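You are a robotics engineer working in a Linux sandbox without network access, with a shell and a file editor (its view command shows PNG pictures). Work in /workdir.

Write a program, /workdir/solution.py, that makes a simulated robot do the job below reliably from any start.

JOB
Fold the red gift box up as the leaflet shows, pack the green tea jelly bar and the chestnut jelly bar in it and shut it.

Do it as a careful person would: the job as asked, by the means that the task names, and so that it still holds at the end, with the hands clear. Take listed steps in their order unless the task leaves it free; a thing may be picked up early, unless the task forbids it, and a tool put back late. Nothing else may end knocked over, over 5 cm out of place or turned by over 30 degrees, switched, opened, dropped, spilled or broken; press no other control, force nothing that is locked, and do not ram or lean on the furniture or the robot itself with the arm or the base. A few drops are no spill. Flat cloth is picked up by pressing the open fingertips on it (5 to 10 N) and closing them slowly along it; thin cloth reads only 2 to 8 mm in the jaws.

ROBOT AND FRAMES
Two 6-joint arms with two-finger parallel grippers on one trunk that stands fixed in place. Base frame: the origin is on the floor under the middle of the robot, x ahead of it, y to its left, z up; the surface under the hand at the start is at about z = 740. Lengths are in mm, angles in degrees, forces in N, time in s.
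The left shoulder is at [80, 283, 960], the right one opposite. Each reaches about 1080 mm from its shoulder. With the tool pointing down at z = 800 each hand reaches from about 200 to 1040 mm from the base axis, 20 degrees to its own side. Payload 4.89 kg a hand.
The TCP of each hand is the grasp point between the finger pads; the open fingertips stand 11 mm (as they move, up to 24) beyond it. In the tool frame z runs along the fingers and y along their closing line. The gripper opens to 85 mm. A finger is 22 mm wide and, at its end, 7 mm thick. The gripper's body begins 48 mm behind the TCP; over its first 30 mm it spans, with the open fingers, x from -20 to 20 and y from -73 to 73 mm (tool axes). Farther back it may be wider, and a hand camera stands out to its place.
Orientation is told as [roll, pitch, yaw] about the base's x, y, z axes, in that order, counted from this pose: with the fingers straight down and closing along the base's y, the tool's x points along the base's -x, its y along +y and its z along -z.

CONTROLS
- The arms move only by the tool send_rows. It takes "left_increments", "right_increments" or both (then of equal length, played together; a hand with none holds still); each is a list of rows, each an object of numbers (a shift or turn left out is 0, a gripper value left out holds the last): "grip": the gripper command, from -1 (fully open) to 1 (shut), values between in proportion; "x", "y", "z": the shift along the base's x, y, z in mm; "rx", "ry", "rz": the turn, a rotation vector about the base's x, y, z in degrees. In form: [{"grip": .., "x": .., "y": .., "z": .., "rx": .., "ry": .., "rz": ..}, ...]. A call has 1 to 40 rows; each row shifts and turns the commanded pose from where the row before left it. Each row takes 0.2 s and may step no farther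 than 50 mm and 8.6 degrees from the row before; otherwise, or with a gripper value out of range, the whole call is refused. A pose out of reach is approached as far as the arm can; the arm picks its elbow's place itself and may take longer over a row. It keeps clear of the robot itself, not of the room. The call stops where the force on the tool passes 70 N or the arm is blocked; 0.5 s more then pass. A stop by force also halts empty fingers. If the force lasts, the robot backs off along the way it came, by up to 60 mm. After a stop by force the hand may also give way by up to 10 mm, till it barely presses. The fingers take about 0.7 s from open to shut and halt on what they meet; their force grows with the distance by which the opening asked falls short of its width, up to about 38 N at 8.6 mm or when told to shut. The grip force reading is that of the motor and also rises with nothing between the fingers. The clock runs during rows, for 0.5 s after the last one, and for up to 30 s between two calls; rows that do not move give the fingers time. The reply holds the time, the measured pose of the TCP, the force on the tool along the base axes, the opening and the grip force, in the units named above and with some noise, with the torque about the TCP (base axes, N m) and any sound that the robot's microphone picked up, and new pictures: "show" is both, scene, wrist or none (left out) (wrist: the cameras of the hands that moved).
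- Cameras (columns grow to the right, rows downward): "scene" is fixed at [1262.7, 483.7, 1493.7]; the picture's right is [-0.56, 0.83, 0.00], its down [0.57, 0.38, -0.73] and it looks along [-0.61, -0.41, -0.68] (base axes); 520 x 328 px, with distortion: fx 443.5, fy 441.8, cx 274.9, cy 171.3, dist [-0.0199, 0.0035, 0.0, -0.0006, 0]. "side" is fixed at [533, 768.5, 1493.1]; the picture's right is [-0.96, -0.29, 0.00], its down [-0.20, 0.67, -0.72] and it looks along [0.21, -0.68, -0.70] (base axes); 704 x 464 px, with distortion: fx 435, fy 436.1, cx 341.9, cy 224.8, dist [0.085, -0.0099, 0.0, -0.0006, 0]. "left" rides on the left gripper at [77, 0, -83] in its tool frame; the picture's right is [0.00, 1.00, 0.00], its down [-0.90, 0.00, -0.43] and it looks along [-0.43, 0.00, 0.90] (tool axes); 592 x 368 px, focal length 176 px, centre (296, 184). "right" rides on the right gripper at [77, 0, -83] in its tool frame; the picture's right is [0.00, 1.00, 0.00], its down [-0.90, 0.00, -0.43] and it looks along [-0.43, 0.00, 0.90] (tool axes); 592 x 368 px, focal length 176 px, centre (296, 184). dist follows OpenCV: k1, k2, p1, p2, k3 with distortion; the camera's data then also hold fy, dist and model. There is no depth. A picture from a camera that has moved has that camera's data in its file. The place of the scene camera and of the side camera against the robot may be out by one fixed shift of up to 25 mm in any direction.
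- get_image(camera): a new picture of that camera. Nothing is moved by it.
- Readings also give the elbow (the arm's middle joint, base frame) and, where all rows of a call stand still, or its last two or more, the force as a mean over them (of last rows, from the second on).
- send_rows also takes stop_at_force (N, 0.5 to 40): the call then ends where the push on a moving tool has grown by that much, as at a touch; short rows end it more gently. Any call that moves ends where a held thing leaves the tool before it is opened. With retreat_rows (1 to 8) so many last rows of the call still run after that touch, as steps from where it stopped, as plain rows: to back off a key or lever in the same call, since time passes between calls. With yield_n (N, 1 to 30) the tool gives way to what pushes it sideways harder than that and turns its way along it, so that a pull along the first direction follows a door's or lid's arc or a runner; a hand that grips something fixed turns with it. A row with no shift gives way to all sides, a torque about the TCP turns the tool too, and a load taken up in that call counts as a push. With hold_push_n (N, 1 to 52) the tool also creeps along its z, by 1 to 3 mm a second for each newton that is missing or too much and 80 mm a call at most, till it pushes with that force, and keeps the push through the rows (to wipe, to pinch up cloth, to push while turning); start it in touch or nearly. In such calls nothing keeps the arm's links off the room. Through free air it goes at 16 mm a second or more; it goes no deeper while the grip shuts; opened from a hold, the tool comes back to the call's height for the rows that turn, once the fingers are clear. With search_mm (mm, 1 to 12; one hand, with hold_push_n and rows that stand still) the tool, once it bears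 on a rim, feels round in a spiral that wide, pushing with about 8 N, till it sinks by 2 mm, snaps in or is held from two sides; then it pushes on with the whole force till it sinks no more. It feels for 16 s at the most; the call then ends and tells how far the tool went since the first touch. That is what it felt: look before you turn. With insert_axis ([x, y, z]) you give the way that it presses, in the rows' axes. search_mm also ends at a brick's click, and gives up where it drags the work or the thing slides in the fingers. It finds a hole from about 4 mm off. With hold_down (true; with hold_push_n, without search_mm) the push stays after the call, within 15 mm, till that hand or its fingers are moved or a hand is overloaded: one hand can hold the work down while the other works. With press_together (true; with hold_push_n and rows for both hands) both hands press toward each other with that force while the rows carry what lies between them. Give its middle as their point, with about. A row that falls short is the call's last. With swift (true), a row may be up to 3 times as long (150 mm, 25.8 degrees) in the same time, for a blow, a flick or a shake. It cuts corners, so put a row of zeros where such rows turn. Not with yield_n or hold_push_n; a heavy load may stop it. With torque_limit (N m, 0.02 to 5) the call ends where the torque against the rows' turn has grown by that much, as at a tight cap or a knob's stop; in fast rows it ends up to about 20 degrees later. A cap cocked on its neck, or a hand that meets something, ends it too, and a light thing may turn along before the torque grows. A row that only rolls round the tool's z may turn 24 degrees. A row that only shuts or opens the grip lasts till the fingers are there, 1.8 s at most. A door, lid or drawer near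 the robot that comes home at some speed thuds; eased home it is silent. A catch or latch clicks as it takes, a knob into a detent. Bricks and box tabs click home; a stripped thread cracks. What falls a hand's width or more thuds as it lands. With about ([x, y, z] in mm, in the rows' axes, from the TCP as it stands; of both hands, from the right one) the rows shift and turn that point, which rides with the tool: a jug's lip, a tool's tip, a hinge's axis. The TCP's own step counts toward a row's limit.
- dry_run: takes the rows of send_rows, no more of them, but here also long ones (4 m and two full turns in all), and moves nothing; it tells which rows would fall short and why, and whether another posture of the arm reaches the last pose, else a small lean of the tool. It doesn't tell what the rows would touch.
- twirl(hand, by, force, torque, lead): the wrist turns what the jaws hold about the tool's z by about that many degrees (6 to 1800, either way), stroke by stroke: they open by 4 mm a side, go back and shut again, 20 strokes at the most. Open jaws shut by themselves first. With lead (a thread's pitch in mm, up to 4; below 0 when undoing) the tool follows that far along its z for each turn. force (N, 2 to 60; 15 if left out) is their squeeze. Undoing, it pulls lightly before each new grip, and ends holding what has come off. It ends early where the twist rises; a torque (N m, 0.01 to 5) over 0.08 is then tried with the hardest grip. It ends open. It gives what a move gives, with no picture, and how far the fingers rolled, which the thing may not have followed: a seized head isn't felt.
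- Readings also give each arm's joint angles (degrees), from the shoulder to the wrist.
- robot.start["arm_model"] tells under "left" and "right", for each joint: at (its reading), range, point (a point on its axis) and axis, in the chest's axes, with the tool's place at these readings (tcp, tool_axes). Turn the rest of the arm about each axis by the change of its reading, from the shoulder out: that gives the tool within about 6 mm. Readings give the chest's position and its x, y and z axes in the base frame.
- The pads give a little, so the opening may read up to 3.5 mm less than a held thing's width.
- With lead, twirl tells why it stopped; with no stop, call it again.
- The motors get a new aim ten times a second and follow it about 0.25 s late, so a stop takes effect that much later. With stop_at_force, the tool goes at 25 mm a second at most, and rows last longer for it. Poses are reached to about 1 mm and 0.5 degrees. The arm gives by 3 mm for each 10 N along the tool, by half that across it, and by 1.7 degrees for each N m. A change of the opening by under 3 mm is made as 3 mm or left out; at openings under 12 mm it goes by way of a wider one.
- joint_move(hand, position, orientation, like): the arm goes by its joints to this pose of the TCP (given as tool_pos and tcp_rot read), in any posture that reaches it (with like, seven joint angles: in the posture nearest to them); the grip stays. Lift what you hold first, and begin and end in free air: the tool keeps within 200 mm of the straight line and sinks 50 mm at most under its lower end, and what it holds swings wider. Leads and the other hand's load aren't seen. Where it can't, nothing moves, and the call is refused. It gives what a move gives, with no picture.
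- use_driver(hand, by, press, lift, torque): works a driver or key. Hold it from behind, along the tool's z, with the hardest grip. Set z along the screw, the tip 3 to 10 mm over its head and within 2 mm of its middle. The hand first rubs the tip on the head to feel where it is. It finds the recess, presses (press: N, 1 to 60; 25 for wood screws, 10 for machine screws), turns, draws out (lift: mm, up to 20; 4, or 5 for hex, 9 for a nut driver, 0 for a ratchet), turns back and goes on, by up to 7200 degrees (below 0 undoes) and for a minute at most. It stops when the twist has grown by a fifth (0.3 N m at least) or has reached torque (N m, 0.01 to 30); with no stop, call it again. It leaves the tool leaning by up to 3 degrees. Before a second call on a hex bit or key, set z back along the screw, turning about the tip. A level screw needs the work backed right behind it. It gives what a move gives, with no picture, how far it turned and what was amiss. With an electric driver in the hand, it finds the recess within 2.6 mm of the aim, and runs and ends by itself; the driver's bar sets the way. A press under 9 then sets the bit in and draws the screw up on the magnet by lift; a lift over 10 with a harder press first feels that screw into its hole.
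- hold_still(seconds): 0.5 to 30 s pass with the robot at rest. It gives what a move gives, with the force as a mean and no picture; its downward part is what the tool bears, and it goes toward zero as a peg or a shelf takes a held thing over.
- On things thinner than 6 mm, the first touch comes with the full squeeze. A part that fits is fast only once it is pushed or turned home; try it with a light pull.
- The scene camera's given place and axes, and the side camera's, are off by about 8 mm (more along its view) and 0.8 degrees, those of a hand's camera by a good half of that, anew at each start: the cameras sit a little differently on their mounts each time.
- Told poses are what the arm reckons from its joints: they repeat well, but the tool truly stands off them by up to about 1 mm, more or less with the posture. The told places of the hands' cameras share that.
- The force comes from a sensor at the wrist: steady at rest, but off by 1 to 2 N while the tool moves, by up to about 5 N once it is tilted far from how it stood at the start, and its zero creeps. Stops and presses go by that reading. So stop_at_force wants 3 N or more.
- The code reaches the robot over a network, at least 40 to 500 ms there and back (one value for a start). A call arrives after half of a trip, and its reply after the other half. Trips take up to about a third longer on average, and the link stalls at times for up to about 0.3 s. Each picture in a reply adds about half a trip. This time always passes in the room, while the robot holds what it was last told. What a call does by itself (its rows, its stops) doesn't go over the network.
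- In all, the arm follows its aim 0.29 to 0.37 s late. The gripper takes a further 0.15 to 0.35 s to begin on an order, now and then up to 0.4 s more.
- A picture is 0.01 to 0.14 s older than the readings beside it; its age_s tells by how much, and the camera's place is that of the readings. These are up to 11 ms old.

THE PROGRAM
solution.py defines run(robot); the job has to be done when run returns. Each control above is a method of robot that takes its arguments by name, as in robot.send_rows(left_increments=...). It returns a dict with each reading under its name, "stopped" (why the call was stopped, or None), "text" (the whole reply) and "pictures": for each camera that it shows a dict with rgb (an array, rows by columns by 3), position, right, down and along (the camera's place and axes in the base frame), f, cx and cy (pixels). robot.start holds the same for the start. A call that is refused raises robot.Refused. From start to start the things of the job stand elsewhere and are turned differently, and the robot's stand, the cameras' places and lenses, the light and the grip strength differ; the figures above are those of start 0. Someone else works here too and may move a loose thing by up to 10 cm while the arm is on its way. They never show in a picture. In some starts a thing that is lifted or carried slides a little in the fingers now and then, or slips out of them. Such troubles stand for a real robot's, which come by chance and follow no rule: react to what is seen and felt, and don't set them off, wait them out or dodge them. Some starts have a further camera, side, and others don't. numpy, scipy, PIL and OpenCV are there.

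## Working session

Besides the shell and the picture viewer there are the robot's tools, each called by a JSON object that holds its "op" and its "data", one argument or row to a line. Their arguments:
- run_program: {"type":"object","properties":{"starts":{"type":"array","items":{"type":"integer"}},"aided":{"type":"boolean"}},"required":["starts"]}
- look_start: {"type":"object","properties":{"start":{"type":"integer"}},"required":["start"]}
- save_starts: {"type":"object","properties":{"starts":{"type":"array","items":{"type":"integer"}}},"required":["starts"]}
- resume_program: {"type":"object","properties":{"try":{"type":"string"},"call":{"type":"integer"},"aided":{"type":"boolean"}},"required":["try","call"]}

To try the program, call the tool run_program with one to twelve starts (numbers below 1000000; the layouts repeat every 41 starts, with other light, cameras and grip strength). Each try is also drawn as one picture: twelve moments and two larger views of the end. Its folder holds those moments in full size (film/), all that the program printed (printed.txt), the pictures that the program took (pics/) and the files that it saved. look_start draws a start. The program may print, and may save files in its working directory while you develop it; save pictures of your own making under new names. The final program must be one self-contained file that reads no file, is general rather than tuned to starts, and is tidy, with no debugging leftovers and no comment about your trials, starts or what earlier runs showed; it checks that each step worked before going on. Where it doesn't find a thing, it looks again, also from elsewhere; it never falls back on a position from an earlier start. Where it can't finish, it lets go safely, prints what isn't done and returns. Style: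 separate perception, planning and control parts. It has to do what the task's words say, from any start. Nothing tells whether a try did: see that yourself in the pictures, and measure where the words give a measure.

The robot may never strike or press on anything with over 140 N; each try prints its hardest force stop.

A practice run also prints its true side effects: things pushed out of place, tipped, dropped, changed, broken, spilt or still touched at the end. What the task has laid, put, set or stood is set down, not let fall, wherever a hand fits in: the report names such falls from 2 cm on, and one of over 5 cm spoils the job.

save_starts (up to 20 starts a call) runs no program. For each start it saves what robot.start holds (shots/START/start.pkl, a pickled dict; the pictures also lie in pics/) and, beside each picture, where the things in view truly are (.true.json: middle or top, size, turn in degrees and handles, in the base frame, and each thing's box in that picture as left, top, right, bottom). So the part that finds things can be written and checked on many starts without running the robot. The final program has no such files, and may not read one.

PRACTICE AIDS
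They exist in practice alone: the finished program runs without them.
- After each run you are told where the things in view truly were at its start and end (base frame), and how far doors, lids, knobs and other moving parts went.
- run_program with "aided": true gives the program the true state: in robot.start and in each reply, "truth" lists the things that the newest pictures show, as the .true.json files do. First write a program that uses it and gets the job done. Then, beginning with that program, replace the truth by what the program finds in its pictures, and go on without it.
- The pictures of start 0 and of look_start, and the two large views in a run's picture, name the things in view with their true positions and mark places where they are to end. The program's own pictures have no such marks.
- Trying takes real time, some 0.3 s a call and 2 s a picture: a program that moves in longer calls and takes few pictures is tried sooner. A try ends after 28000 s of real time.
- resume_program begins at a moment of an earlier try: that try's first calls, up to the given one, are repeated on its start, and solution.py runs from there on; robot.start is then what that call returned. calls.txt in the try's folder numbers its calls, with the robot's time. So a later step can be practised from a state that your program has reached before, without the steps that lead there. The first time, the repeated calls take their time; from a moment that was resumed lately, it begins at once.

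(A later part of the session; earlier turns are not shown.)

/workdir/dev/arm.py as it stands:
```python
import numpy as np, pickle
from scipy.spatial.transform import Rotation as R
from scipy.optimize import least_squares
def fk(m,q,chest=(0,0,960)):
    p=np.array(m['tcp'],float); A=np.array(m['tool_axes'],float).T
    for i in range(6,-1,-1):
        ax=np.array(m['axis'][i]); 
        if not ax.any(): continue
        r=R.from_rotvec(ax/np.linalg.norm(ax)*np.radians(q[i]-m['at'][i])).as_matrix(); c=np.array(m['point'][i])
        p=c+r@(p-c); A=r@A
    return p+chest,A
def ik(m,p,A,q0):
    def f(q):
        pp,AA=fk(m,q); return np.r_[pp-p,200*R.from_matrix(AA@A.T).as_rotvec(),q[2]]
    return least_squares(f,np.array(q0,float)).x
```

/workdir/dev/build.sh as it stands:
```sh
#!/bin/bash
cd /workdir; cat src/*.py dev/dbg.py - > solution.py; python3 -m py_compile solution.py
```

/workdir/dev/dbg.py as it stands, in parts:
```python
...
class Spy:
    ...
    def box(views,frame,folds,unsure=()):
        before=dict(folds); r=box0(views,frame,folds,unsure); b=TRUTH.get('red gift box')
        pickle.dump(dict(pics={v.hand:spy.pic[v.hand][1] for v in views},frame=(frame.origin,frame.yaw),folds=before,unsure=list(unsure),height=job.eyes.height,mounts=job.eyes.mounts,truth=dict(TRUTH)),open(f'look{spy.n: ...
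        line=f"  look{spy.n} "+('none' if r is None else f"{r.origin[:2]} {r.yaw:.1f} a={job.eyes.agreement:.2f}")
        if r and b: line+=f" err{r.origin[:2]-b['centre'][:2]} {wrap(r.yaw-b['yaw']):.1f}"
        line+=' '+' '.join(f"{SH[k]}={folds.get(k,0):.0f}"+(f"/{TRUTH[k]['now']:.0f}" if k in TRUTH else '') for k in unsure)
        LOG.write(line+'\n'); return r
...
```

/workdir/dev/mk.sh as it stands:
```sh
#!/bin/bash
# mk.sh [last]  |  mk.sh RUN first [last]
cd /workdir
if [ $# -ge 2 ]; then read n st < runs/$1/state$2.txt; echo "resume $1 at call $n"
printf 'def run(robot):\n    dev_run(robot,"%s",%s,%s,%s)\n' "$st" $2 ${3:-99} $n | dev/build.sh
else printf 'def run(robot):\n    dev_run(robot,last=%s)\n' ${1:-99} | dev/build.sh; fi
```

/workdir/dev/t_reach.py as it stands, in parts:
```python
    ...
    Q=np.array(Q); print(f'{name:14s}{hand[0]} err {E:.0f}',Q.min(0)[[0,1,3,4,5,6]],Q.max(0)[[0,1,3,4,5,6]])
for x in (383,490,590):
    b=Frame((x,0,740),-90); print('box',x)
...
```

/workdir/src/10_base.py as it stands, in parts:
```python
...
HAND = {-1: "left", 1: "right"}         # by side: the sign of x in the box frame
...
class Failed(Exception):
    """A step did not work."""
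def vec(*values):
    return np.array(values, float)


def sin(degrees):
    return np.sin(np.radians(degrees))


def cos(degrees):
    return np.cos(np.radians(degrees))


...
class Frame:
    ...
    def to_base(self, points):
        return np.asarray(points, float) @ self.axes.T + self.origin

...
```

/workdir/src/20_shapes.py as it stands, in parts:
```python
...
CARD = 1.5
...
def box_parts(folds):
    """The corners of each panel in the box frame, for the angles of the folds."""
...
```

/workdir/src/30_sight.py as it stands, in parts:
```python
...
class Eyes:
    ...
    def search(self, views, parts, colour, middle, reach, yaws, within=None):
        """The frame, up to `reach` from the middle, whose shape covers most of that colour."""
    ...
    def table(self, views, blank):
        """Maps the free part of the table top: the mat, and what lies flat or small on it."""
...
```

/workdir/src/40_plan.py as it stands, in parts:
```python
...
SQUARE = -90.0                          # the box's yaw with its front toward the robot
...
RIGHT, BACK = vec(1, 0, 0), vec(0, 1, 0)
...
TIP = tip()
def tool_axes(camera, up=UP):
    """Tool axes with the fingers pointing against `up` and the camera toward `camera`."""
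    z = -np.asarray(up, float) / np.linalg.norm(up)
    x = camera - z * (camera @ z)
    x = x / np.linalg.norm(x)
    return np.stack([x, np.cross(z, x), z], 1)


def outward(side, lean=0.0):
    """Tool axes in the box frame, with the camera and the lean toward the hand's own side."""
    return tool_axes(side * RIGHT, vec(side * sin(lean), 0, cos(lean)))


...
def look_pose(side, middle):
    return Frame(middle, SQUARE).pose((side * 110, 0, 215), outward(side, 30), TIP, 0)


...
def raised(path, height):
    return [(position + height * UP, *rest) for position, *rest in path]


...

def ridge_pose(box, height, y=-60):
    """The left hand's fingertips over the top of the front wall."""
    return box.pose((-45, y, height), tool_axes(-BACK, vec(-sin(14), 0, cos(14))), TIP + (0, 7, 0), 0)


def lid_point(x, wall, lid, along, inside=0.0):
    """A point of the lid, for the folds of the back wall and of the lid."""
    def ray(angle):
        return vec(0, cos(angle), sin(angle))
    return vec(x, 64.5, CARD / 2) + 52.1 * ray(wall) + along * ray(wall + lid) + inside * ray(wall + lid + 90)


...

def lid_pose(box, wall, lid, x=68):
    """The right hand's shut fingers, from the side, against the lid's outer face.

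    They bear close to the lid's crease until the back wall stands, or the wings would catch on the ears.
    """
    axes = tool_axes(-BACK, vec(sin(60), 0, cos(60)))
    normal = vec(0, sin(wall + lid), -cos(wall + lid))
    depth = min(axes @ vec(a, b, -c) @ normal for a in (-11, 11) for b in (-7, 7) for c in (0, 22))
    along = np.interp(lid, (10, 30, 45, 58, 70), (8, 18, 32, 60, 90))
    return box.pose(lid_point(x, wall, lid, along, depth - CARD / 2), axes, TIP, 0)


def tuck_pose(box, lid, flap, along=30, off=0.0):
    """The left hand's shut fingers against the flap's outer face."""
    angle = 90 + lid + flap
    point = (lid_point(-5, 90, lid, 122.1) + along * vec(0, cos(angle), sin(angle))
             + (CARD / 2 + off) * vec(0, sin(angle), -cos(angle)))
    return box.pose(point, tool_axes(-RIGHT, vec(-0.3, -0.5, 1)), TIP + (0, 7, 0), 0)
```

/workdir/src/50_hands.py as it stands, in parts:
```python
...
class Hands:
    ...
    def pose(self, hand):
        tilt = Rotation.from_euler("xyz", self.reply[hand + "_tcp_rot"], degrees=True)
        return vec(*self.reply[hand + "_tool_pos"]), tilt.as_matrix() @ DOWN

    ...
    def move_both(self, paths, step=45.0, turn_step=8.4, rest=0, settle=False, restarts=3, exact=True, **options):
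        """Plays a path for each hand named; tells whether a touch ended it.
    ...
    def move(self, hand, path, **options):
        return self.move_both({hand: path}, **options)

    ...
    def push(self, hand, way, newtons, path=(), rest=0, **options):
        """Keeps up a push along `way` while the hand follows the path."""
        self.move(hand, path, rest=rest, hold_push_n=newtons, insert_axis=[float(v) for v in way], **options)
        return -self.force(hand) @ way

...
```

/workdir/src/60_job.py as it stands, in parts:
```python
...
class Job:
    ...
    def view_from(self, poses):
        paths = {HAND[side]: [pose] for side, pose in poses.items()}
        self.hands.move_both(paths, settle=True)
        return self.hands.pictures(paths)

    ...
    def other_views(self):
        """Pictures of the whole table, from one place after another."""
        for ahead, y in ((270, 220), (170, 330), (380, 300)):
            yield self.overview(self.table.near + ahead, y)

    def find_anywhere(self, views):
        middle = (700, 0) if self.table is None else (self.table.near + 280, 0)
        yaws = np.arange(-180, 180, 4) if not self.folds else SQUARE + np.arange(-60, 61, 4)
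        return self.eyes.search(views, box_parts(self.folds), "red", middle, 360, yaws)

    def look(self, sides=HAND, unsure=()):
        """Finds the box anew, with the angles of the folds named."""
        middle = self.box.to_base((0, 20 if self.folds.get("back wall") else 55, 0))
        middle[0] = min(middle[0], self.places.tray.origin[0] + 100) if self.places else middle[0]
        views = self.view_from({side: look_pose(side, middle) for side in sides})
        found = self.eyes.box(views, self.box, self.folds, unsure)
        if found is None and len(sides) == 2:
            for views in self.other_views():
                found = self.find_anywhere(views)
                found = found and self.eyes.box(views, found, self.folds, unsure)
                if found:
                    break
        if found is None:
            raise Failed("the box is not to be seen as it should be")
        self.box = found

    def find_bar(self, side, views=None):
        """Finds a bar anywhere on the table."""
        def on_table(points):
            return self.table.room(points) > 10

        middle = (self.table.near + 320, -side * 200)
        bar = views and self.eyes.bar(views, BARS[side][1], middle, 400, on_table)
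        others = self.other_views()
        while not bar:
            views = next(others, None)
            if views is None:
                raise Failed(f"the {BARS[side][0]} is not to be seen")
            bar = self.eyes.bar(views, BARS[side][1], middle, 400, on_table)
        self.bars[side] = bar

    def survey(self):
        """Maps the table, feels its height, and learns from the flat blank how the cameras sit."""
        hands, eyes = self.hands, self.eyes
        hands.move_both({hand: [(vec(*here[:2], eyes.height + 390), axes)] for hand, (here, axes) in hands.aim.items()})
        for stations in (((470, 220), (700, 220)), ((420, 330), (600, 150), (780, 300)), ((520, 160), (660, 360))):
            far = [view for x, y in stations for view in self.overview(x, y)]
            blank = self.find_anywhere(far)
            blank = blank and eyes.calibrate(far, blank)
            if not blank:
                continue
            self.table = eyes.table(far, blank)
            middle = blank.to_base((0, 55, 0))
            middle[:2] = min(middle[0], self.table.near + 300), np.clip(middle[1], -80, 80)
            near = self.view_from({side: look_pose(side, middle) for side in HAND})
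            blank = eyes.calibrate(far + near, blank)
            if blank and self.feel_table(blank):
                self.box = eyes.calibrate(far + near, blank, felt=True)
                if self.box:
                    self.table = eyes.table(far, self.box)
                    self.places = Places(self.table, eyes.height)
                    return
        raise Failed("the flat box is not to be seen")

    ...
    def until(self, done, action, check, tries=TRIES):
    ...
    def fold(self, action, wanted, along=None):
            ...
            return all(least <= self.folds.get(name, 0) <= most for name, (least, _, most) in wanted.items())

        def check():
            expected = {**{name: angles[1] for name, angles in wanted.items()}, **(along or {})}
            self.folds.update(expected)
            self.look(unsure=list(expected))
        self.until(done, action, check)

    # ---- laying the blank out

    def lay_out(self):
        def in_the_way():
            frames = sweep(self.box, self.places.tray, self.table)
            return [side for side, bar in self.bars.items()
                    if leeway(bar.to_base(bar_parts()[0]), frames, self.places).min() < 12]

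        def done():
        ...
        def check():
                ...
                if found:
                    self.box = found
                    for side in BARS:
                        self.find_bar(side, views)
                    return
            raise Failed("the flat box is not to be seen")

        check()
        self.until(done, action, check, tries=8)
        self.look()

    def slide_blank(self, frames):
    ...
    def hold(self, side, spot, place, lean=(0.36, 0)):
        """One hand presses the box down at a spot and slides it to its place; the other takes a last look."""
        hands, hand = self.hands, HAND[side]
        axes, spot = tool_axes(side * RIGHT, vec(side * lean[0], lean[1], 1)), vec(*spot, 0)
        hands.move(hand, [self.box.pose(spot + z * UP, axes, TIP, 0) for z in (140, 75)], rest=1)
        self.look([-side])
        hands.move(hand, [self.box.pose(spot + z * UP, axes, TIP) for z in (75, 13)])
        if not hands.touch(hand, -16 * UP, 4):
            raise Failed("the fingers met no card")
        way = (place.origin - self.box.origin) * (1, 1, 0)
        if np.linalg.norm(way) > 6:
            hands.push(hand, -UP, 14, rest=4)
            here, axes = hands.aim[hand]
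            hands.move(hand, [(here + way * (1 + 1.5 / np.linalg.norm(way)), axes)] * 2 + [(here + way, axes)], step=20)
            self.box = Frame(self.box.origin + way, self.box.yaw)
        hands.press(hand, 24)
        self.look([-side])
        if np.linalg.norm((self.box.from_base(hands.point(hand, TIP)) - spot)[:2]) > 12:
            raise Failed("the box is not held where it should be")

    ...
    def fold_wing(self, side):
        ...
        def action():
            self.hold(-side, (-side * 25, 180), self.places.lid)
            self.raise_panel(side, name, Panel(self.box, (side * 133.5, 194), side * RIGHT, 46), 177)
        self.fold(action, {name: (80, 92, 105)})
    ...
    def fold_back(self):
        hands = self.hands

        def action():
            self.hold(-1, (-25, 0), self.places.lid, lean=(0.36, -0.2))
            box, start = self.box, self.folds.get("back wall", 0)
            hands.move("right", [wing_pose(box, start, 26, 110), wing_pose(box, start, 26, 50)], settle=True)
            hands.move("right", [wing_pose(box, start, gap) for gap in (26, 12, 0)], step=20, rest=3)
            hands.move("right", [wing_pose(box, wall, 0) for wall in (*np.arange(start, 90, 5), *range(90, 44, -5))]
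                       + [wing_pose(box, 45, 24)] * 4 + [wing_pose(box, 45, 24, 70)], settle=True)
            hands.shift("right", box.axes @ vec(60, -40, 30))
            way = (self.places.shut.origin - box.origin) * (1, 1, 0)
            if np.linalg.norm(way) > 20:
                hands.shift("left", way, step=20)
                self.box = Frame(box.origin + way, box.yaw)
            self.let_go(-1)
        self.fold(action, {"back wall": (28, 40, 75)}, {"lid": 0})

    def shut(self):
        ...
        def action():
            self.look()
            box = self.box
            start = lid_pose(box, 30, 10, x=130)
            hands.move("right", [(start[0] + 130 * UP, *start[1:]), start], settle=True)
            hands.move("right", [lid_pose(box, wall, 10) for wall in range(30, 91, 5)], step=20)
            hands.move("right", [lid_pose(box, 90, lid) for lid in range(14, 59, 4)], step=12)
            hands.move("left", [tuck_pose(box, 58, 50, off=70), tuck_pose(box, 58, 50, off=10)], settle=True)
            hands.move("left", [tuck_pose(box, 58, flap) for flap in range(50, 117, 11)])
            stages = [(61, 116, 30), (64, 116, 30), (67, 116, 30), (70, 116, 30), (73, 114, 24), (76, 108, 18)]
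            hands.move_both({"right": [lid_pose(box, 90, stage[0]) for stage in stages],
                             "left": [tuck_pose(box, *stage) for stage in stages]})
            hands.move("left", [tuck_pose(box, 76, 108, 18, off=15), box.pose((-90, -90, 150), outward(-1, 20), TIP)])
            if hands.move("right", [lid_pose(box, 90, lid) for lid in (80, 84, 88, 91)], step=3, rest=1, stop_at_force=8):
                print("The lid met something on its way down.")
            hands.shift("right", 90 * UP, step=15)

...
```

View /workdir/runs/045_start31/film.png

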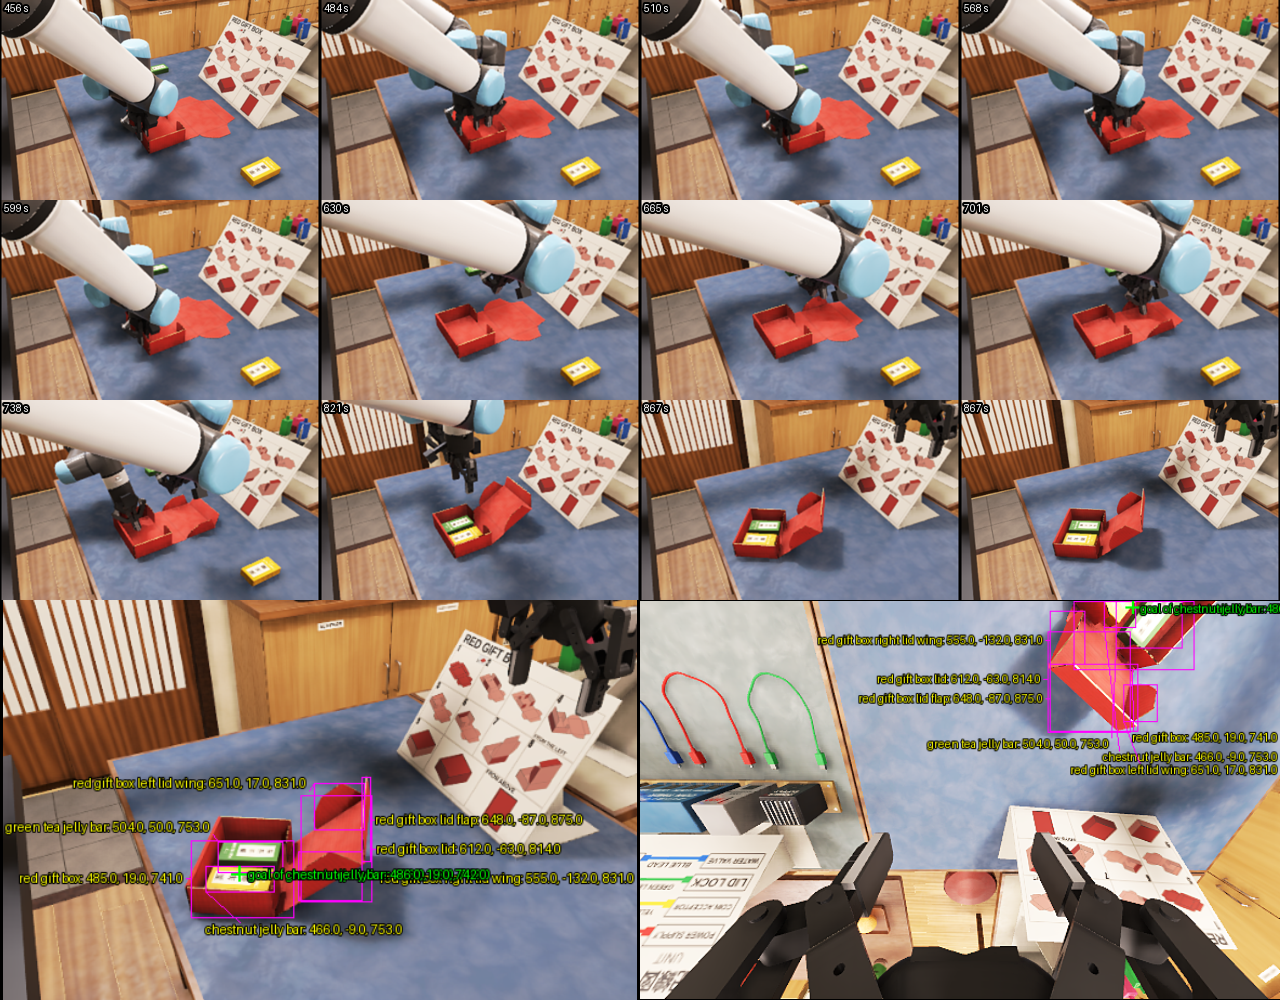

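```bash
cd /workdir; python3 - <<'E'
p='src/40_plan.py'; s=open(p).read()
a=s.index('def ridge_pose('); b=s.index('def lid_point(')
s=s[:a]+'''def ridge_pose(box, height, y=-57.3):
    """The left hand over the top of the front wall, which one of its shut fingers is to meet."""
    return box.pose((-45, y, height), outward(-1, 14), TIP + (11, 0, 0), 0)


'''+s[b:]
a=s.index('def lid_pose('); b=s.index('def tuck_pose(')
s=s[:a]+'''def lid_pose(box, wall, lid, x=68, along=None):
    """The right hand's shut fingers, from the side, against the lid's outer face.

    They bear close to the lid's crease until the back wall stands, or the wings would catch on the ears.
    """
    axes = tool_axes(-BACK, vec(sin(60), 0, cos(60)))
    normal = vec(0, sin(wall + lid), -cos(wall + lid))
    depth = min(axes @ vec(a, b, -c) @ normal for a in (-11, 11) for b in (-7, 7) for c in (0, 22))
    along = along or np.interp(lid, (10, 30, 45, 58, 70), (8, 18, 32, 60, 90))
    return box.pose(lid_point(x, wall, lid, along, depth - CARD / 2), axes, TIP, 0)


def lid_paths(box, wall, lid):
    """The right hand goes beside the open lid; then under it, to stand the back wall up and tip the lid over."""
    entry = lid_pose(box, wall - 6, 0, x=130, along=35)
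    lid = max(lid, 10)
    return raised([entry], 130) + [entry], (
        [lid_pose(box, wall - 6, 0, along=35)] + [lid_pose(box, a, lid, along=8) for a in np.linspace(wall + 10, 90, 11)]
        + [lid_pose(box, 90, a) for a in np.linspace(min(lid, 42), 42, 9)])


def stop_pose(box, off=0.0, height=30):
    """The left hand's shut fingers against the front wall, in line with the right hand's push."""
    return box.pose((60, -65.5 - off, height), tool_axes(-RIGHT, vec(0, -0.65, 1)), TIP + (0, 7, 0), 0)


'''+s[b:]
open(p,'w').write(s)
p='src/60_job.py'; s=open(p).read()
s=s.replace("side * RIGHT, 46), 177)","side * RIGHT, 46), 180)")
a=s.index('            start = lid_pose(box, 30, 10, x=130)'); b=s.index('            hands.move("left", [tuck_pose(box, 58, flap)')
s=s[:a]+'''            beside, over = lid_paths(box, self.folds["back wall"], self.folds["lid"])
            hands.move_both({"right": beside, "left": [stop_pose(box, 25, 150), stop_pose(box, 15)]}, settle=True)
            hands.move("left", [stop_pose(box)], step=8)
            hands.move("right", over, step=20)
            hands.move("left", [stop_pose(box, 50, 50), stop_pose(box, 60, 165)])
            hands.move("right", [lid_pose(box, 90, lid) for lid in range(46, 59, 4)], step=12)
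            hands.move("left", [tuck_pose(box, 58, 50, off=50), tuck_pose(box, 58, 50, off=10)], settle=True)
'''+s[b:]
s=s.replace('''{"back wall": (28, 40, 75)}''','''{"back wall": (22, 35, 75)}''')
s=s.replace('''        self.until(done, action, check, tries=8)
        self.look()
''','''        self.until(done, action, check, tries=8)
''')
s=s.replace('''- spot)[:2]) > 12:''','''- spot)[:2]) > 12 + 0.3 * np.linalg.norm(way):''')
a=s.index('    def look(self, sides=HAND'); b=s.index('    def find_bar(')
s=s[:a]+'''    def look(self, sides=HAND, hoped=None):
        """Finds the box anew; with the folds' angles hoped for, it also sees what they have become."""
        guesses = [{**self.folds, **hoped}, dict(self.folds)] if hoped else [self.folds]

        def best(views, anywhere):
            fits = []
            for folds in guesses:
                start = self.find_anywhere(views, folds) if anywhere else self.box
                found = start and self.eyes.box(views, start, folds, list(hoped or ()))
                if found:
                    fits.append((self.eyes.agreement, found, folds))
                    if self.eyes.agreement > 0.85:
                        break
            return max(fits, key=lambda fit: fit[0], default=None)

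        middle = self.box.to_base((0, 20 if self.folds.get("back wall") else 55, 0))
        middle[0] = min(middle[0], self.places.tray.origin[0] + 100)
        fit = best(self.view_from({side: look_pose(side, middle) for side in sides}), False)
        if fit is None and len(sides) == 2:
            fit = next(filter(None, (best(views, True) for views in self.other_views())), None)
        if fit is None:
            raise Failed("the box is not to be seen as it should be")
        _, self.box, self.folds = fit

'''+s[b:]
s=s.replace('''    def find_anywhere(self, views):
        middle = (700, 0) if self.table is None else (self.table.near + 280, 0)
        yaws = np.arange(-180, 180, 4) if not self.folds else SQUARE + np.arange(-60, 61, 4)
        return self.eyes.search(views, box_parts(self.folds), "red", middle, 360, yaws)
''','''    def find_anywhere(self, views, folds):
        middle = (700, 0) if self.table is None else (self.table.near + 280, 0)
        yaws = SQUARE + np.arange(-60, 61, 4) if folds else np.arange(-180, 180, 4)
        return self.eyes.search(views, box_parts(folds), "red", middle, 360, yaws)
''').replace("self.find_anywhere(far)","self.find_anywhere(far, {})").replace("found = self.find_anywhere(views)","found = self.find_anywhere(views, {})")
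a=s.index('        def check():\n            expected'); b=s.index('    # ---- laying')
s=s[:a]+'''        hoped = {**{name: angles[1] for name, angles in wanted.items()}, **(along or {})}
        self.until(done, action, lambda: self.look(hoped=hoped))

'''+s[b:]
open(p,'w').write(s)
E
sed -i "s/    chk('lid','right'.*/    chk('lid','right',sum(lid_paths(b,30,0),[])+[lid_pose(b,90,91)]); chk('stop','left',[stop_pose(b,25,150),stop_pose(b),stop_pose(b,60,165)])/; s/for x in (383,490,590):/for x in (383,473,590):/" dev/t_reach.py; python3 dev/t_reach.py | sed -n 2,20p; dev/mk.sh
```

```text
box 383
wing          r err 0 [16. 14. 65. 69. 79. 12.] [ 39.  52. 140. 193. 115.  31.]
flap          r err 0 [ 16.  31.  79. 117.  90. 196.] [ 25.  48.  91. 130.  90. 205.]
lid           r err 0 [ -9.  18. 125. 129.  30. -18.] [ -1.  42. 153. 178.  31.  -3.]
stop          l err 0 [ 62.  12. 123. 148. 119. -33.] [ 68.  32. 125. 174. 120. -25.]
tuck          l err 0 [ 45.  -2. 140. 167.  97. -50.] [ 50.  21. 142. 192. 100. -46.]
box 473
wing          r err 0 [15. 22. 50. 69. 82. 12.] [ 33.  58. 133. 206. 115.  24.]
flap          r err 0 [ 14.  41.  60. 109.  90. 194.] [ 22.  57.  74. 122.  90. 202.]
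lid           r err 0 [ -8.  28. 110. 126.  30. -15.] [ -1.  46. 140. 167.  31.  -3.]
stop          l err 0 [ 53.  15. 119. 154. 116. -42.] [ 59.  35. 120. 177. 118. -36.]
tuck          l err 0 [ 36.   4. 134. 168.  93. -58.] [ 40.  24. 135. 189.  95. -55.]
box 590
wing          r err 0 [14. 31. 28. 69. 85. 13.] [ 28.  66. 119. 221. 114.  18.]
flap          r err 0 [ 12.  59.  13.  88.  90. 192.] [ 19.  80.  46. 108.  90. 199.]
lid           r err 0 [ -6.  37.  89. 119.  30. -12.] [ -1.  54. 121. 156.  31.  -2.]
stop          l err 0 [ 43.  21. 110. 158. 112. -52.] [ 48.  40. 113. 175. 114. -47.]
tuck          l err 0 [ 28.  13. 122. 166.  89. -65.] [ 31.  30. 123. 182.  90. -63.]
tray 463
```

{"op": "run_program", "data": {
  "starts": [23,25],
  "aided": true
}}

```text
start 23: the program ran to its end; ended at 610 s after 335 calls; force stops 1, the hardest at 70 N; side effects: none; picture: runs/046_start23/film.png
truly, at the start (base frame, mm): red gift box middle [588.0, -44.0, 741.0], turned 21.0 degrees; green tea jelly bar middle [537.0, 356.0, 751.0], turned 33.0 degrees; red gift box inside top [588.0, -43.0, 742.0], turned 21.0 degrees; chestnut jelly bar middle [690.0, -316.0, 751.0], turned -154.0 degrees; red gift box inner wall middle [640.0, -182.0, 741.0], turned to -0.0 degrees (shut 90.0, open 0.0); red gift box left front ear middle [511.0, -171.0, 741.0], turned to -0.0 degrees (shut 90.0, open 0.0); red gift box wall top middle [630.0, -156.0, 741.0], turned to -0.0 degrees (shut 90.0, open 0.0); red gift box front wall middle [620.0, -129.0, 741.0], turned to -0.0 degrees (shut 90.0, open 0.0); red gift box lid flap middle [496.0, 200.0, 741.0], turned to -0.0 degrees (shut 90.0, open 0.0); red gift box right lid wing middle [625.0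, 163.0, 741.0], turned to 0.0 degrees (shut 90.0, open 0.0); red gift box left side middle [478.0, -86.0, 741.0], turned to -0.0 degrees (shut 90.0, open 0.0); red gift box lid middle [525.0, 122.0, 741.0], turned to 0.0 degrees (shut 90.0, open 0.0); red gift box right front ear middle [730.0, -89.0, 741.0], turned to -0.0 degrees (shut 90.0, open 0.0); red gift box right back ear middle [666.0, 81.0, 741.0], turned to 0.0 degrees (shut 90.0, open 0.0); red gift box back wall middle [556.0, 41.0, 741.0], turned to -0.0 degrees (shut 90.0, open 0.0); red gift box left lid wing middle [424.0, 87.0, 741.0], turned to 0.0 degrees (shut 90.0, open 0.0)
truly, at the end (base frame, mm): red gift box middle [429.0, 1.0, 741.0], turned -97.0 degrees; green tea jelly bar middle [537.0, 356.0, 751.0], turned 33.0 degrees; red gift box inside top [430.0, 0.0, 742.0], turned -97.0 degrees; chestnut jelly bar middle [690.0, -316.0, 751.0], turned -154.0 degrees; red gift box right lid wing middle [577.0, -107.0, 810.0], turned to 86.7 degrees (shut 90.0, open 0.0); red gift box left lid wing middle [598.0, 69.0, 810.0], turned to 86.4 degrees (shut 90.0, open 0.0); red gift box lid flap middle [650.0, -26.0, 840.0], turned to 57.4 degrees (shut 90.0, open 0.0); red gift box lid middle [593.0, -19.0, 791.0], turned to -1.2 degrees (shut 90.0, open 0.0); red gift box right back ear middle [483.0, -70.0, 767.0], turned to 89.8 degrees (shut 90.0, open 0.0); red gift box left back ear middle [499.0, 56.0, 767.0], turned to 88.5 degrees (shut 90.0, open 0.0); red gift box left side middle [439.0, 91.0, 767.0], turned to 89.1 degrees (shut 90.0, open 0.0); red gift box right side middle [418.0, -90.0, 767.0], turned to 89.1 degrees (shut 90.0, open 0.0); red gift box back wall middle [516.0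, -10.0, 753.0], turned to 27.0 degrees (shut 90.0, open 0.0); red gift box left front ear middle [374.0, 70.0, 767.0], turned to 89.6 degrees (shut 90.0, open 0.0); red gift box wall top middle [366.0, 8.0, 793.0], turned to 86.7 degrees (shut 90.0, open 0.0)
truly, parts that move: red gift box inner wall turns from 90 (shut) to 0 (open) degrees: -0 at the start, -0 to 125.5 on the way, 92.5 at the end; red gift box left front ear turns from 90 (shut) to 0 (open) degrees: -0 at the start, -33.3 to 91.1 on the way, 89.6 at the end; red gift box wall top turns from 90 (shut) to 0 (open) degrees: -0 at the start, -0 to 88.4 on the way, 86.7 at the end; red gift box front wall turns from 90 (shut) to 0 (open) degrees: -0 at the start, -0 to 90.5 on the way, 89.5 at the end; red gift box lid flap turns from 90 (shut) to 0 (open) degrees: -0 at the start, -0 to 57.5 on the way, 57.4 at the end; red gift box right lid wing turns from 90 (shut) to 0 (open) degrees: 0 at the start, 0 to 90 on the way, 86.7 at the end; red gift box left side turns from 90 (shut) to 0 (open) degrees: -0 at the start, -0 to 89.2 on the way, 89.1 at the end; red gift box lid turns from 90 (shut) to 0 (open) degrees: 0 at the start, -1.2 to 0.1 on the way, -1.2 at the end
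Backing off: the arm met something: stopped in row 4 (left hand): the force on the tool passed its limit at 70 N (the readings are from after the stop); the commanded pose is now the measured one
Backing off: the green tea jelly bar is not where it was
Backing off: the green tea jelly bar is not where it was
Backing off: the green tea jelly bar is not where it was
Backing off: the green tea jelly bar is not where it was
Backing off: the green tea jelly bar is not where it was
FAILED 11 pack the green tea jelly bar it did not work in several tries call 335

start 25: the program ran to its end; ended at 411 s after 184 calls; force stops 0; side effects: none; picture: runs/046_start25/film.png
truly, at the start (base frame, mm): red gift box middle [749.0, -32.0, 741.0], turned 96.0 degrees; green tea jelly bar middle [897.0, 218.0, 751.0], turned 148.0 degrees; red gift box inside top [747.0, -32.0, 742.0], turned 96.0 degrees; chestnut jelly bar middle [660.0, -280.0, 751.0], turned 87.0 degrees; red gift box left lid wing middle [580.0, -158.0, 741.0], turned to 0.0 degrees (shut 90.0, open 0.0); red gift box left back ear middle [671.0, -158.0, 741.0], turned to 0.0 degrees (shut 90.0, open 0.0); red gift box left side middle [761.0, -149.0, 741.0], turned to -0.0 degrees (shut 90.0, open 0.0); red gift box lid middle [572.0, -51.0, 741.0], turned to -0.0 degrees (shut 90.0, open 0.0); red gift box back wall middle [658.0, -42.0, 741.0], turned to -0.0 degrees (shut 90.0, open 0.0); red gift box lid flap middle [489.0, -60.0, 741.0], turned to -0.0 degrees (shut 90.0, open 0.0); red gift box left front ear middle [852.0, -139.0, 741.0], turned to -0.0 degrees (shut 90.0, open 0.0)
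truly, at the end (base frame, mm): red gift box middle [700.0, 45.0, 741.0], turned -73.0 degrees; green tea jelly bar middle [863.0, 328.0, 751.0], turned -91.0 degrees; red gift box inside top [701.0, 46.0, 742.0], turned -73.0 degrees; chestnut jelly bar middle [662.0, -375.0, 751.0], turned 90.0 degrees; red gift box right back ear middle [784.0, -11.0, 777.0], turned to 87.4 degrees (shut 90.0, open 0.0); red gift box left back ear middle [740.0, 128.0, 771.0], turned to 88.6 degrees (shut 90.0, open 0.0); red gift box right side middle [730.0, -54.0, 764.0], turned to 61.3 degrees (shut 90.0, open 0.0); red gift box right front ear middle [657.0, -50.0, 777.0], turned to 76.8 degrees (shut 90.0, open 0.0); red gift box left side middle [671.0, 136.0, 767.0], turned to 81.2 degrees (shut 90.0, open 0.0); red gift box left lid wing middle [841.0, 201.0, 741.0], turned to 0.3 degrees (shut 90.0, open 0.0); red gift box back wall middle [786.0, 72.0, 741.0], turned to 0.1 degrees (shut 90.0, open 0.0); red gift box left front ear middle [619.0, 89.0, 771.0], turned to 86.2 degrees (shut 90.0, open 0.0); red gift box lid middle [869.0, 98.0, 741.0], turned to -0.1 degrees (shut 90.0, open 0.0); red gift box front wall middle [613.0, 18.0, 741.0], turned to 0.1 degrees (shut 90.0, open 0.0); red gift box right lid wing middle [904.0, -3.0, 741.0], turned to 0.3 degrees (shut 90.0, open 0.0); red gift box wall top middle [586.0, 10.0, 741.0], turned to 0.1 degrees (shut 90.0, open 0.0)
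truly, parts that move: red gift box left lid wing turns from 90 (shut) to 0 (open) degrees: 0 at the start, 0 to 0.3 on the way, 0.3 at the end; red gift box left back ear turns from 90 (shut) to 0 (open) degrees: 0 at the start, -34.1 to 89.2 on the way, 88.6 at the end; red gift box left side turns from 90 (shut) to 0 (open) degrees: -0 at the start, -0 to 83.9 on the way, 81.2 at the end; red gift box lid turns from 90 (shut) to 0 (open) degrees: -0 at the start, -0.1 to 0.1 on the way, -0.1 at the end; red gift box back wall turns from 90 (shut) to 0 (open) degrees: -0 at the start, -0.1 to 0.2 on the way, 0.1 at the end; red gift box lid flap turns from 90 (shut) to 0 (open) degrees: -0 at the start, -0 to -0 on the way, 0 at the end; red gift box left front ear turns from 90 (shut) to 0 (open) degrees: -0 at the start, -32.5 to 86.7 on the way, 86.2 at the end; red gift box right lid wing turns from 90 (shut) to 0 (open) degrees: 0 at the start, 0 to 0.4 on the way, 0.3 at the end
Backing off: the arm cannot get there: row 14 (row 14: joint 6 at its end (1 is at the shoulder); short by 10.0 mm and 7.0 degrees)
FAILED 5 fold the right ears in it did not work in several tries call 184
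```

```bash
cd /workdir; for s in 23 25; do grep -v '^[0-9]' runs/046_start$s/log.txt | cut -c1-150; ls -l --time-style=full-iso runs/046_start$s/{state1.txt,log.txt} | awk '{print $7}'; done
```

```text
== 0 find the box and the bars after call 0 t=0
  height 740.2 near 304.0 places [458.    0.  740.2] [391.    0.  740.2] [481.    0.  740.2] {'left': array([ 2. , -1.2, -7.1,  0. , -0.4,  0.2]), 'ri
== 1 lay the blank square to the robot after call 14 t=20.5
  look17 [587.3 -44. ] 20.7 a=0.84 err[-0.7  0. ] -0.3 
  bar17 green [536.6 356.7] -147.1 a=0.89 err[-0.4  0.7] -0.1
  bar17 yellow [ 690.  -315.7] -154.3 a=0.88 err[0.  0.3] -0.3
  look20 [587.3 -45. ] 20.5 a=0.86 err[-0.7 -1. ] -0.5 
  look28 [556.4 -53.1] -7.9 a=0.93 err[-0.6 -0.1] 0.1 
  bar28 green [536.9 356.8] -147.2 a=0.90 err[-0.1  0.8] -0.2
  bar28 yellow [ 690.3 -315.4] -154.4 a=0.86 err[0.3 0.6] -0.4
  look31 [556.1 -53.9] -8.1 a=0.92 err[-0.9 -0.9] -0.1 
  look39 [463.4   0.3] -94.0 a=0.89 err[-0.6  0.3] 0.0 
  bar39 green [536.8 356.8] -147.1 a=0.89 err[-0.2  0.8] -0.1
  bar39 yellow [ 690.2 -315.5] -154.3 a=0.86 err[0.2 0.5] -0.3
== 2 fold the left side up after call 39 t=61.2
  look42 [463.1   0.2] -94.1 a=0.76 err[-0.9  0.2] -0.1 
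  look47 [463.1   0.2] -94.1 a=0.72 err[-0.9  0.2] -0.1 
  look57 [463.6  -0.2] -93.9 a=0.67 err[-1.4 -0.2] 0.1 LS=85/84 LF=-34/-33 LB=-37/-36
  look57 [463.6  -0.2] -93.9 a=0.64 err[-1.4 -0.2] 0.1 LS=38/84 LF=-1/-33 LB=0/-36
== 3 fold the right side up after call 57 t=94.7
  look60 [463.4  -0.5] -93.8 a=0.74 err[-1.6 -0.5] 0.2 
  look65 [463.5  -0.5] -93.8 a=0.68 err[-1.5 -0.5] 0.2 
  look75 [464.2   0.4] -94.0 a=0.62 err[-0.8  0.4] -0.0 RS=85/84 RF=-34/-33 RB=-38/-36
  look75 [464.2   0.5] -94.0 a=0.55 err[-0.8  0.5] -0.0 RS=38/84 RF=0/-33 RB=-10/-36
== 4 fold the left ears in after call 75 t=124.9
  look78 [464.    0.4] -94.2 a=0.65 err[-1.   0.4] -0.2 
  look83 [464.4   0.2] -94.1 a=0.54 err[-0.6 -0.8] -0.1 
  look91 [468.7   1.1] -96.5 a=0.60 err[-0.3  0.1] 0.5 LB=92/89 LF=81/85 LS=86/83
  look91 [468.6   1.1] -96.5 a=0.59 err[-0.4  0.1] 0.5 LB=-37/89 LF=81/85 LS=85/83
== 5 fold the right ears in after call 91 t=174.2
  look94 [468.8   0.8] -96.3 a=0.65 err[-0.2 -0.2] 0.7 
  look99 [468.7   0.7] -96.3 a=0.61 err[-0.3 -0.3] 0.7 
  look107 [469.1   0.5] -96.4 a=0.67 err[-0.9  0.5] 0.6 RB=92/91 RF=91/91 RS=85/83
  look107 [469.2   0.5] -96.4 a=0.67 err[-0.8  0.5] 0.6 RB=91/91 RF=90/91 RS=85/83
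== 6 fold the front wall over and lock its tabs after call 107 t=223.7
  look110 [468.9  -0.4] -96.2 a=0.65 err[-1.1 -0.4] 0.8 
  look117 [462.   0.] -96.1 a=0.62 err[-1. -1.] 0.9 
  look170 [456.3  -2.2] -95.5 a=0.80 err[-0.7 -0.2] 0.5 FW=41/52 WT=71/40 IW=41/71 LS=82/84 RS=82/83
  look170 [455.5  -2.2] -95.5 a=0.77 err[-1.5 -0.2] 0.5 FW=43/52 WT=99/40 IW=1/71 LS=85/84 RS=85/83
  look173 [456.1  -2.9] -95.2 a=0.79 err[-0.9 -0.9] 0.8 
  look178 [456.2  -2.8] -95.2 a=0.72 err[-0.8 -0.8] 0.8 
  look193 [456.8  -2.3] -95.3 a=0.80 err[-0.2 -0.3] -0.3 FW=88/90 WT=87/87 IW=92/92 LS=89/89 RS=91/89
  look193 [456.7  -2.4] -95.3 a=0.78 err[-0.3 -0.4] -0.3 FW=88/90 WT=71/87 IW=40/92 LS=84/89 RS=91/89
== 7 crease the left wing after call 193 t=372.9
  look196 [456.4  -1.9] -95.5 a=0.81 err[-0.6  0.1] -0.5 
  look203 [409.8   1.6] -96.2 a=0.70 err[-0.2  0.6] -0.2 
  look213 [409.7   1. ] -95.9 a=0.73 err[-0.3 -0. ] 0.1 LW=92/87
  look213 [409.7   1. ] -95.9 a=0.73 err[-0.3 -0. ] 0.1 LW=91/87
== 8 crease the right wing after call 213 t=406.4
  look216 [409.7   0.3] -95.8 a=0.72 err[-0.3 -0.7] 0.2 
  look223 [396.9  -0.2] -95.5 a=0.58 err[-1.1 -1.2] 0.5 
  look233 [396.8   0.9] -95.8 a=0.61 err[-0.2 -0.1] 0.2 RW=91/87
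  look233 [396.9   0.7] -95.7 a=0.59 err[-0.1 -0.3] 0.3 RW=62/87
== 9 crease the flap after call 233 t=439.3
  look236 [396.9  -0.3] -95.7 a=0.49 err[-0.1 -1.3] 0.3 
  look241 [396.8  -0.2] -95.7 a=0.48 err[-0.2 -1.2] 0.3 
  look253 [396.7   1. ] -95.9 a=0.59 err[-1.3  0. ] 0.1 FL=59/58
  look253 [396.7   1. ] -95.9 a=0.59 err[-1.3  0. ] 0.1 FL=59/58
== 10 fold the back wall up after call 253 t=473.7
  look256 [396.6   0.2] -95.8 a=0.54 err[-1.4 -0.8] 0.2 
  look261 [396.6   0.2] -95.8 a=0.51 err[-1.4 -0.8] 0.2 
  look270 [428.   -0.1] -96.5 a=0.66 err[-1.  -1.1] 0.5 BW=26/27 LID=0/-1
  look270 [428.   -0.1] -96.5 a=0.66 err[-1.  -1.1] 0.5 BW=26/27 LID=0/-1
== 11 pack the green tea jelly bar after call 270 t=511.3
  look273 [427.6   0.1] -96.6 a=0.68 err[-1.4 -0.9] 0.4 
  bar276 green none
  look280 [428.7   1. ] -96.5 a=0.54 err[-0.3 -0. ] 0.5 
  bar280 green none
  bar283 green [536.9 356.5] -146.9 a=0.90 err[-0.1  0.5] 0.1
  look286 [427.9  -0. ] -96.6 a=0.65 err[-1.1 -1. ] 0.4 
  bar289 green none
  look293 [428.8   0.8] -96.5 a=0.49 err[-0.2 -0.2] 0.5 
  bar293 green none
  bar296 green [536.7 356.8] -147.2 a=0.89 err[-0.3  0.8] -0.2
  look299 [427.9  -0.2] -96.6 a=0.66 err[-1.1 -1.2] 0.4 
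  bar302 green none
  look306 [428.7   1.1] -96.4 a=0.57 err[-0.3  0.1] 0.6 
  bar306 green none
  bar309 green [536.8 356.7] -147.2 a=0.89 err[-0.2  0.7] -0.2
  look312 [427.9  -0.2] -96.5 a=0.65 err[-1.1 -1.2] 0.5 
  bar315 green none
  look319 [428.4   1.1] -96.6 a=0.53 err[-0.6  0.1] 0.4 
  bar319 green none
  bar322 green [536.6 356.8] -146.8 a=0.88 err[-0.4  0.8] 0.2
  look325 [427.9  -0.2] -96.5 a=0.66 err[-1.1 -1.2] 0.5 
  bar328 green none
  look332 [428.6   0.8] -96.4 a=0.47 err[-0.4 -0.2] 0.6 
  bar332 green none
  bar335 green [536.8 356.9] -147.1 a=0.90 err[-0.2  0.9] -0.1
FAILED it did not work in several tries
15:24:32.124628695
15:03:21.577553699
== 0 find the box and the bars after call 0 t=0
  height 740.4 near 508.0 places [663.   40.  740.4] [590.   40.  740.4] [590.   40.  740.4] {'left': array([-1.3, -1.4, -2.6, -0. , -0.2, -0.4]), 'ri
== 1 lay the blank square to the robot after call 14 t=24.8
  look17 [749.1 -31.2] 96.1 a=0.72 err[0.1 0.8] 0.1 
  bar17 green [896.6 218.6] -32.4 a=0.98 err[-0.4  0.6] -0.4
  bar17 yellow [ 660.3 -279. ] -93.5 a=0.57 err[0.3 1. ] -0.5
  bar20 green [898.4 219.6] -32.1 a=0.55 err[1.4 1.6] -0.1
  bar30 yellow [ 659.2 -277.9] -92.7 a=0.53 err[-0.8  2.1] 0.3
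  look40 [748.9 -31.1] 96.1 a=0.72 err[-0.1  0.9] 0.1 
  bar40 green [863.6 329.5] -90.3 a=0.96 err[0.6 1.5] 0.7
  bar40 yellow [ 663.3 -373.4] -89.5 a=0.59 err[1.3 1.6] 0.5
  look43 [749.5 -30.7] 96.0 a=0.61 err[0.5 1.3] -0.0 
  look51 [730.7  64.8] 168.3 a=0.77 err[-0.3  1.8] 0.3 
  bar51 green [863.4 329.8] -90.4 a=0.92 err[0.4 1.8] 0.6
  bar51 yellow [ 663.2 -373.4] -89.6 a=0.57 err[1.2 1.6] 0.4
  look54 [731.4  64.9] 168.3 a=0.76 err[0.4 1.9] 0.3 
  look62 [727.2  74.1] -164.8 a=0.77 err[-0.8  1.1] 0.2 
  bar62 green [863.7 329.7] -90.0 a=0.97 err[0.7 1.7] 1.0
  bar62 yellow [ 663.4 -373.5] -89.5 a=0.61 err[1.4 1.5] 0.5
  look65 [728.4  74.6] -164.7 a=0.80 err[0.4 1.6] 0.3 
  look73 [692.9  37.2] -85.9 a=0.77 err[-0.1  1.2] 0.1 
  bar73 green [863.7 329.5] -90.3 a=0.96 err[0.7 1.5] 0.7
  bar73 yellow [ 663.4 -373.5] -89.4 a=0.62 err[1.4 1.5] 0.6
  look76 [693.2  37.7] -86.0 a=0.85 err[0.2 1.7] 0.0 
  look84 [687.   40.5] -89.3 a=0.80 err[-0.   0.5] -0.3 
  bar84 green [862.9 329.5] -90.6 a=0.93 err[-0.1  1.5] 0.4
  bar84 yellow [ 663.2 -373.8] -89.7 a=0.57 err[1.2 1.2] 0.3
== 2 fold the left side up after call 84 t=155.7
  look87 [686.8  40.9] -89.4 a=0.79 err[-0.2  0.9] -0.4 
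  look94 [671.5  40.4] -89.5 a=0.76 err[-0.5  1.4] -0.5 
  look104 [671.5  40.2] -89.3 a=0.67 err[0.5 1.2] -0.3 LS=85/84 LF=-32/-32 LB=-35/-34
  look104 [671.5  40.1] -89.3 a=0.55 err[0.5 1.1] -0.3 LS=50/84 LF=-2/-32 LB=-10/-34
== 3 fold the right side up after call 104 t=196.7
  look107 [671.4  40.1] -89.3 a=0.71 err[0.4 1.1] -0.3 
  look114 [666.2  40.5] -89.2 a=0.64 err[0.2 1.5] -0.2 
  look124 [666.3  40.3] -89.2 a=0.68 err[0.3 0.3] -0.2 RS=89/84 RF=-34/-31 RB=-35/-31
  look124 [666.3  40.6] -89.2 a=0.56 err[0.3 0.6] -0.2 RS=49/84 RF=-1/-31 RB=-10/-31
== 4 fold the left ears in after call 124 t=234.7
  look127 [666.   40.6] -89.3 a=0.62 err[-0.   0.6] -0.3 
  look132 [666.3  40.6] -89.3 a=0.64 err[-0.7  0.6] -0.3 
  look140 [672.5  40.5] -93.7 a=0.69 err[0.5 0.5] 0.3 LB=92/89 LF=90/87 LS=81/82
  look140 [672.4  40.5] -93.7 a=0.68 err[0.4 0.5] 0.3 LB=81/89 LF=81/87 LS=84/82
== 5 fold the right ears in after call 140 t=288.8
  look143 [672.5  39.8] -93.3 a=0.69 err[ 0.5 -0.2] 0.7 
  look148 [672.7  39.8] -93.3 a=0.66 err[-0.3 -0.2] 0.7 
  look157 [688.2  43.3] -81.3 a=0.80 err[0.2 0.3] -0.3 RB=92/88 RF=60/60 RS=84/80
  look157 [688.2  43.4] -81.3 a=0.79 err[0.2 0.4] -0.3 RB=90/88 RF=50/60 RS=82/80
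  look160 [688.7  42.9] -81.0 a=0.83 err[ 0.7 -0.1] -0.0 
  look165 [688.9  43. ] -81.1 a=0.79 err[ 0.9 -0. ] -0.1 
  look171 [699.4  46. ] -72.5 a=0.75 err[0.4 1. ] 0.5 RB=92/87 RF=70/77 RS=69/61
  look171 [699.4  46. ] -72.5 a=0.75 err[0.4 1. ] 0.5 RB=92/87 RF=60/77 RS=70/61
  look174 [699.8  46.4] -72.5 a=0.64 err[0.8 1.4] 0.5 
  look179 [700.2  46.1] -72.5 a=0.58 err[1.2 1.1] 0.5 
  look184 [700.1  45.8] -72.5 a=0.76 err[0.1 0.8] 0.5 RB=92/87 RF=70/77 RS=69/61
  look184 [700.1  45.8] -72.5 a=0.76 err[0.1 0.8] 0.5 RB=92/87 RF=71/77 RS=68/61
FAILED it did not work in several tries
15:16:41.344027660
15:03:25.200685591
```

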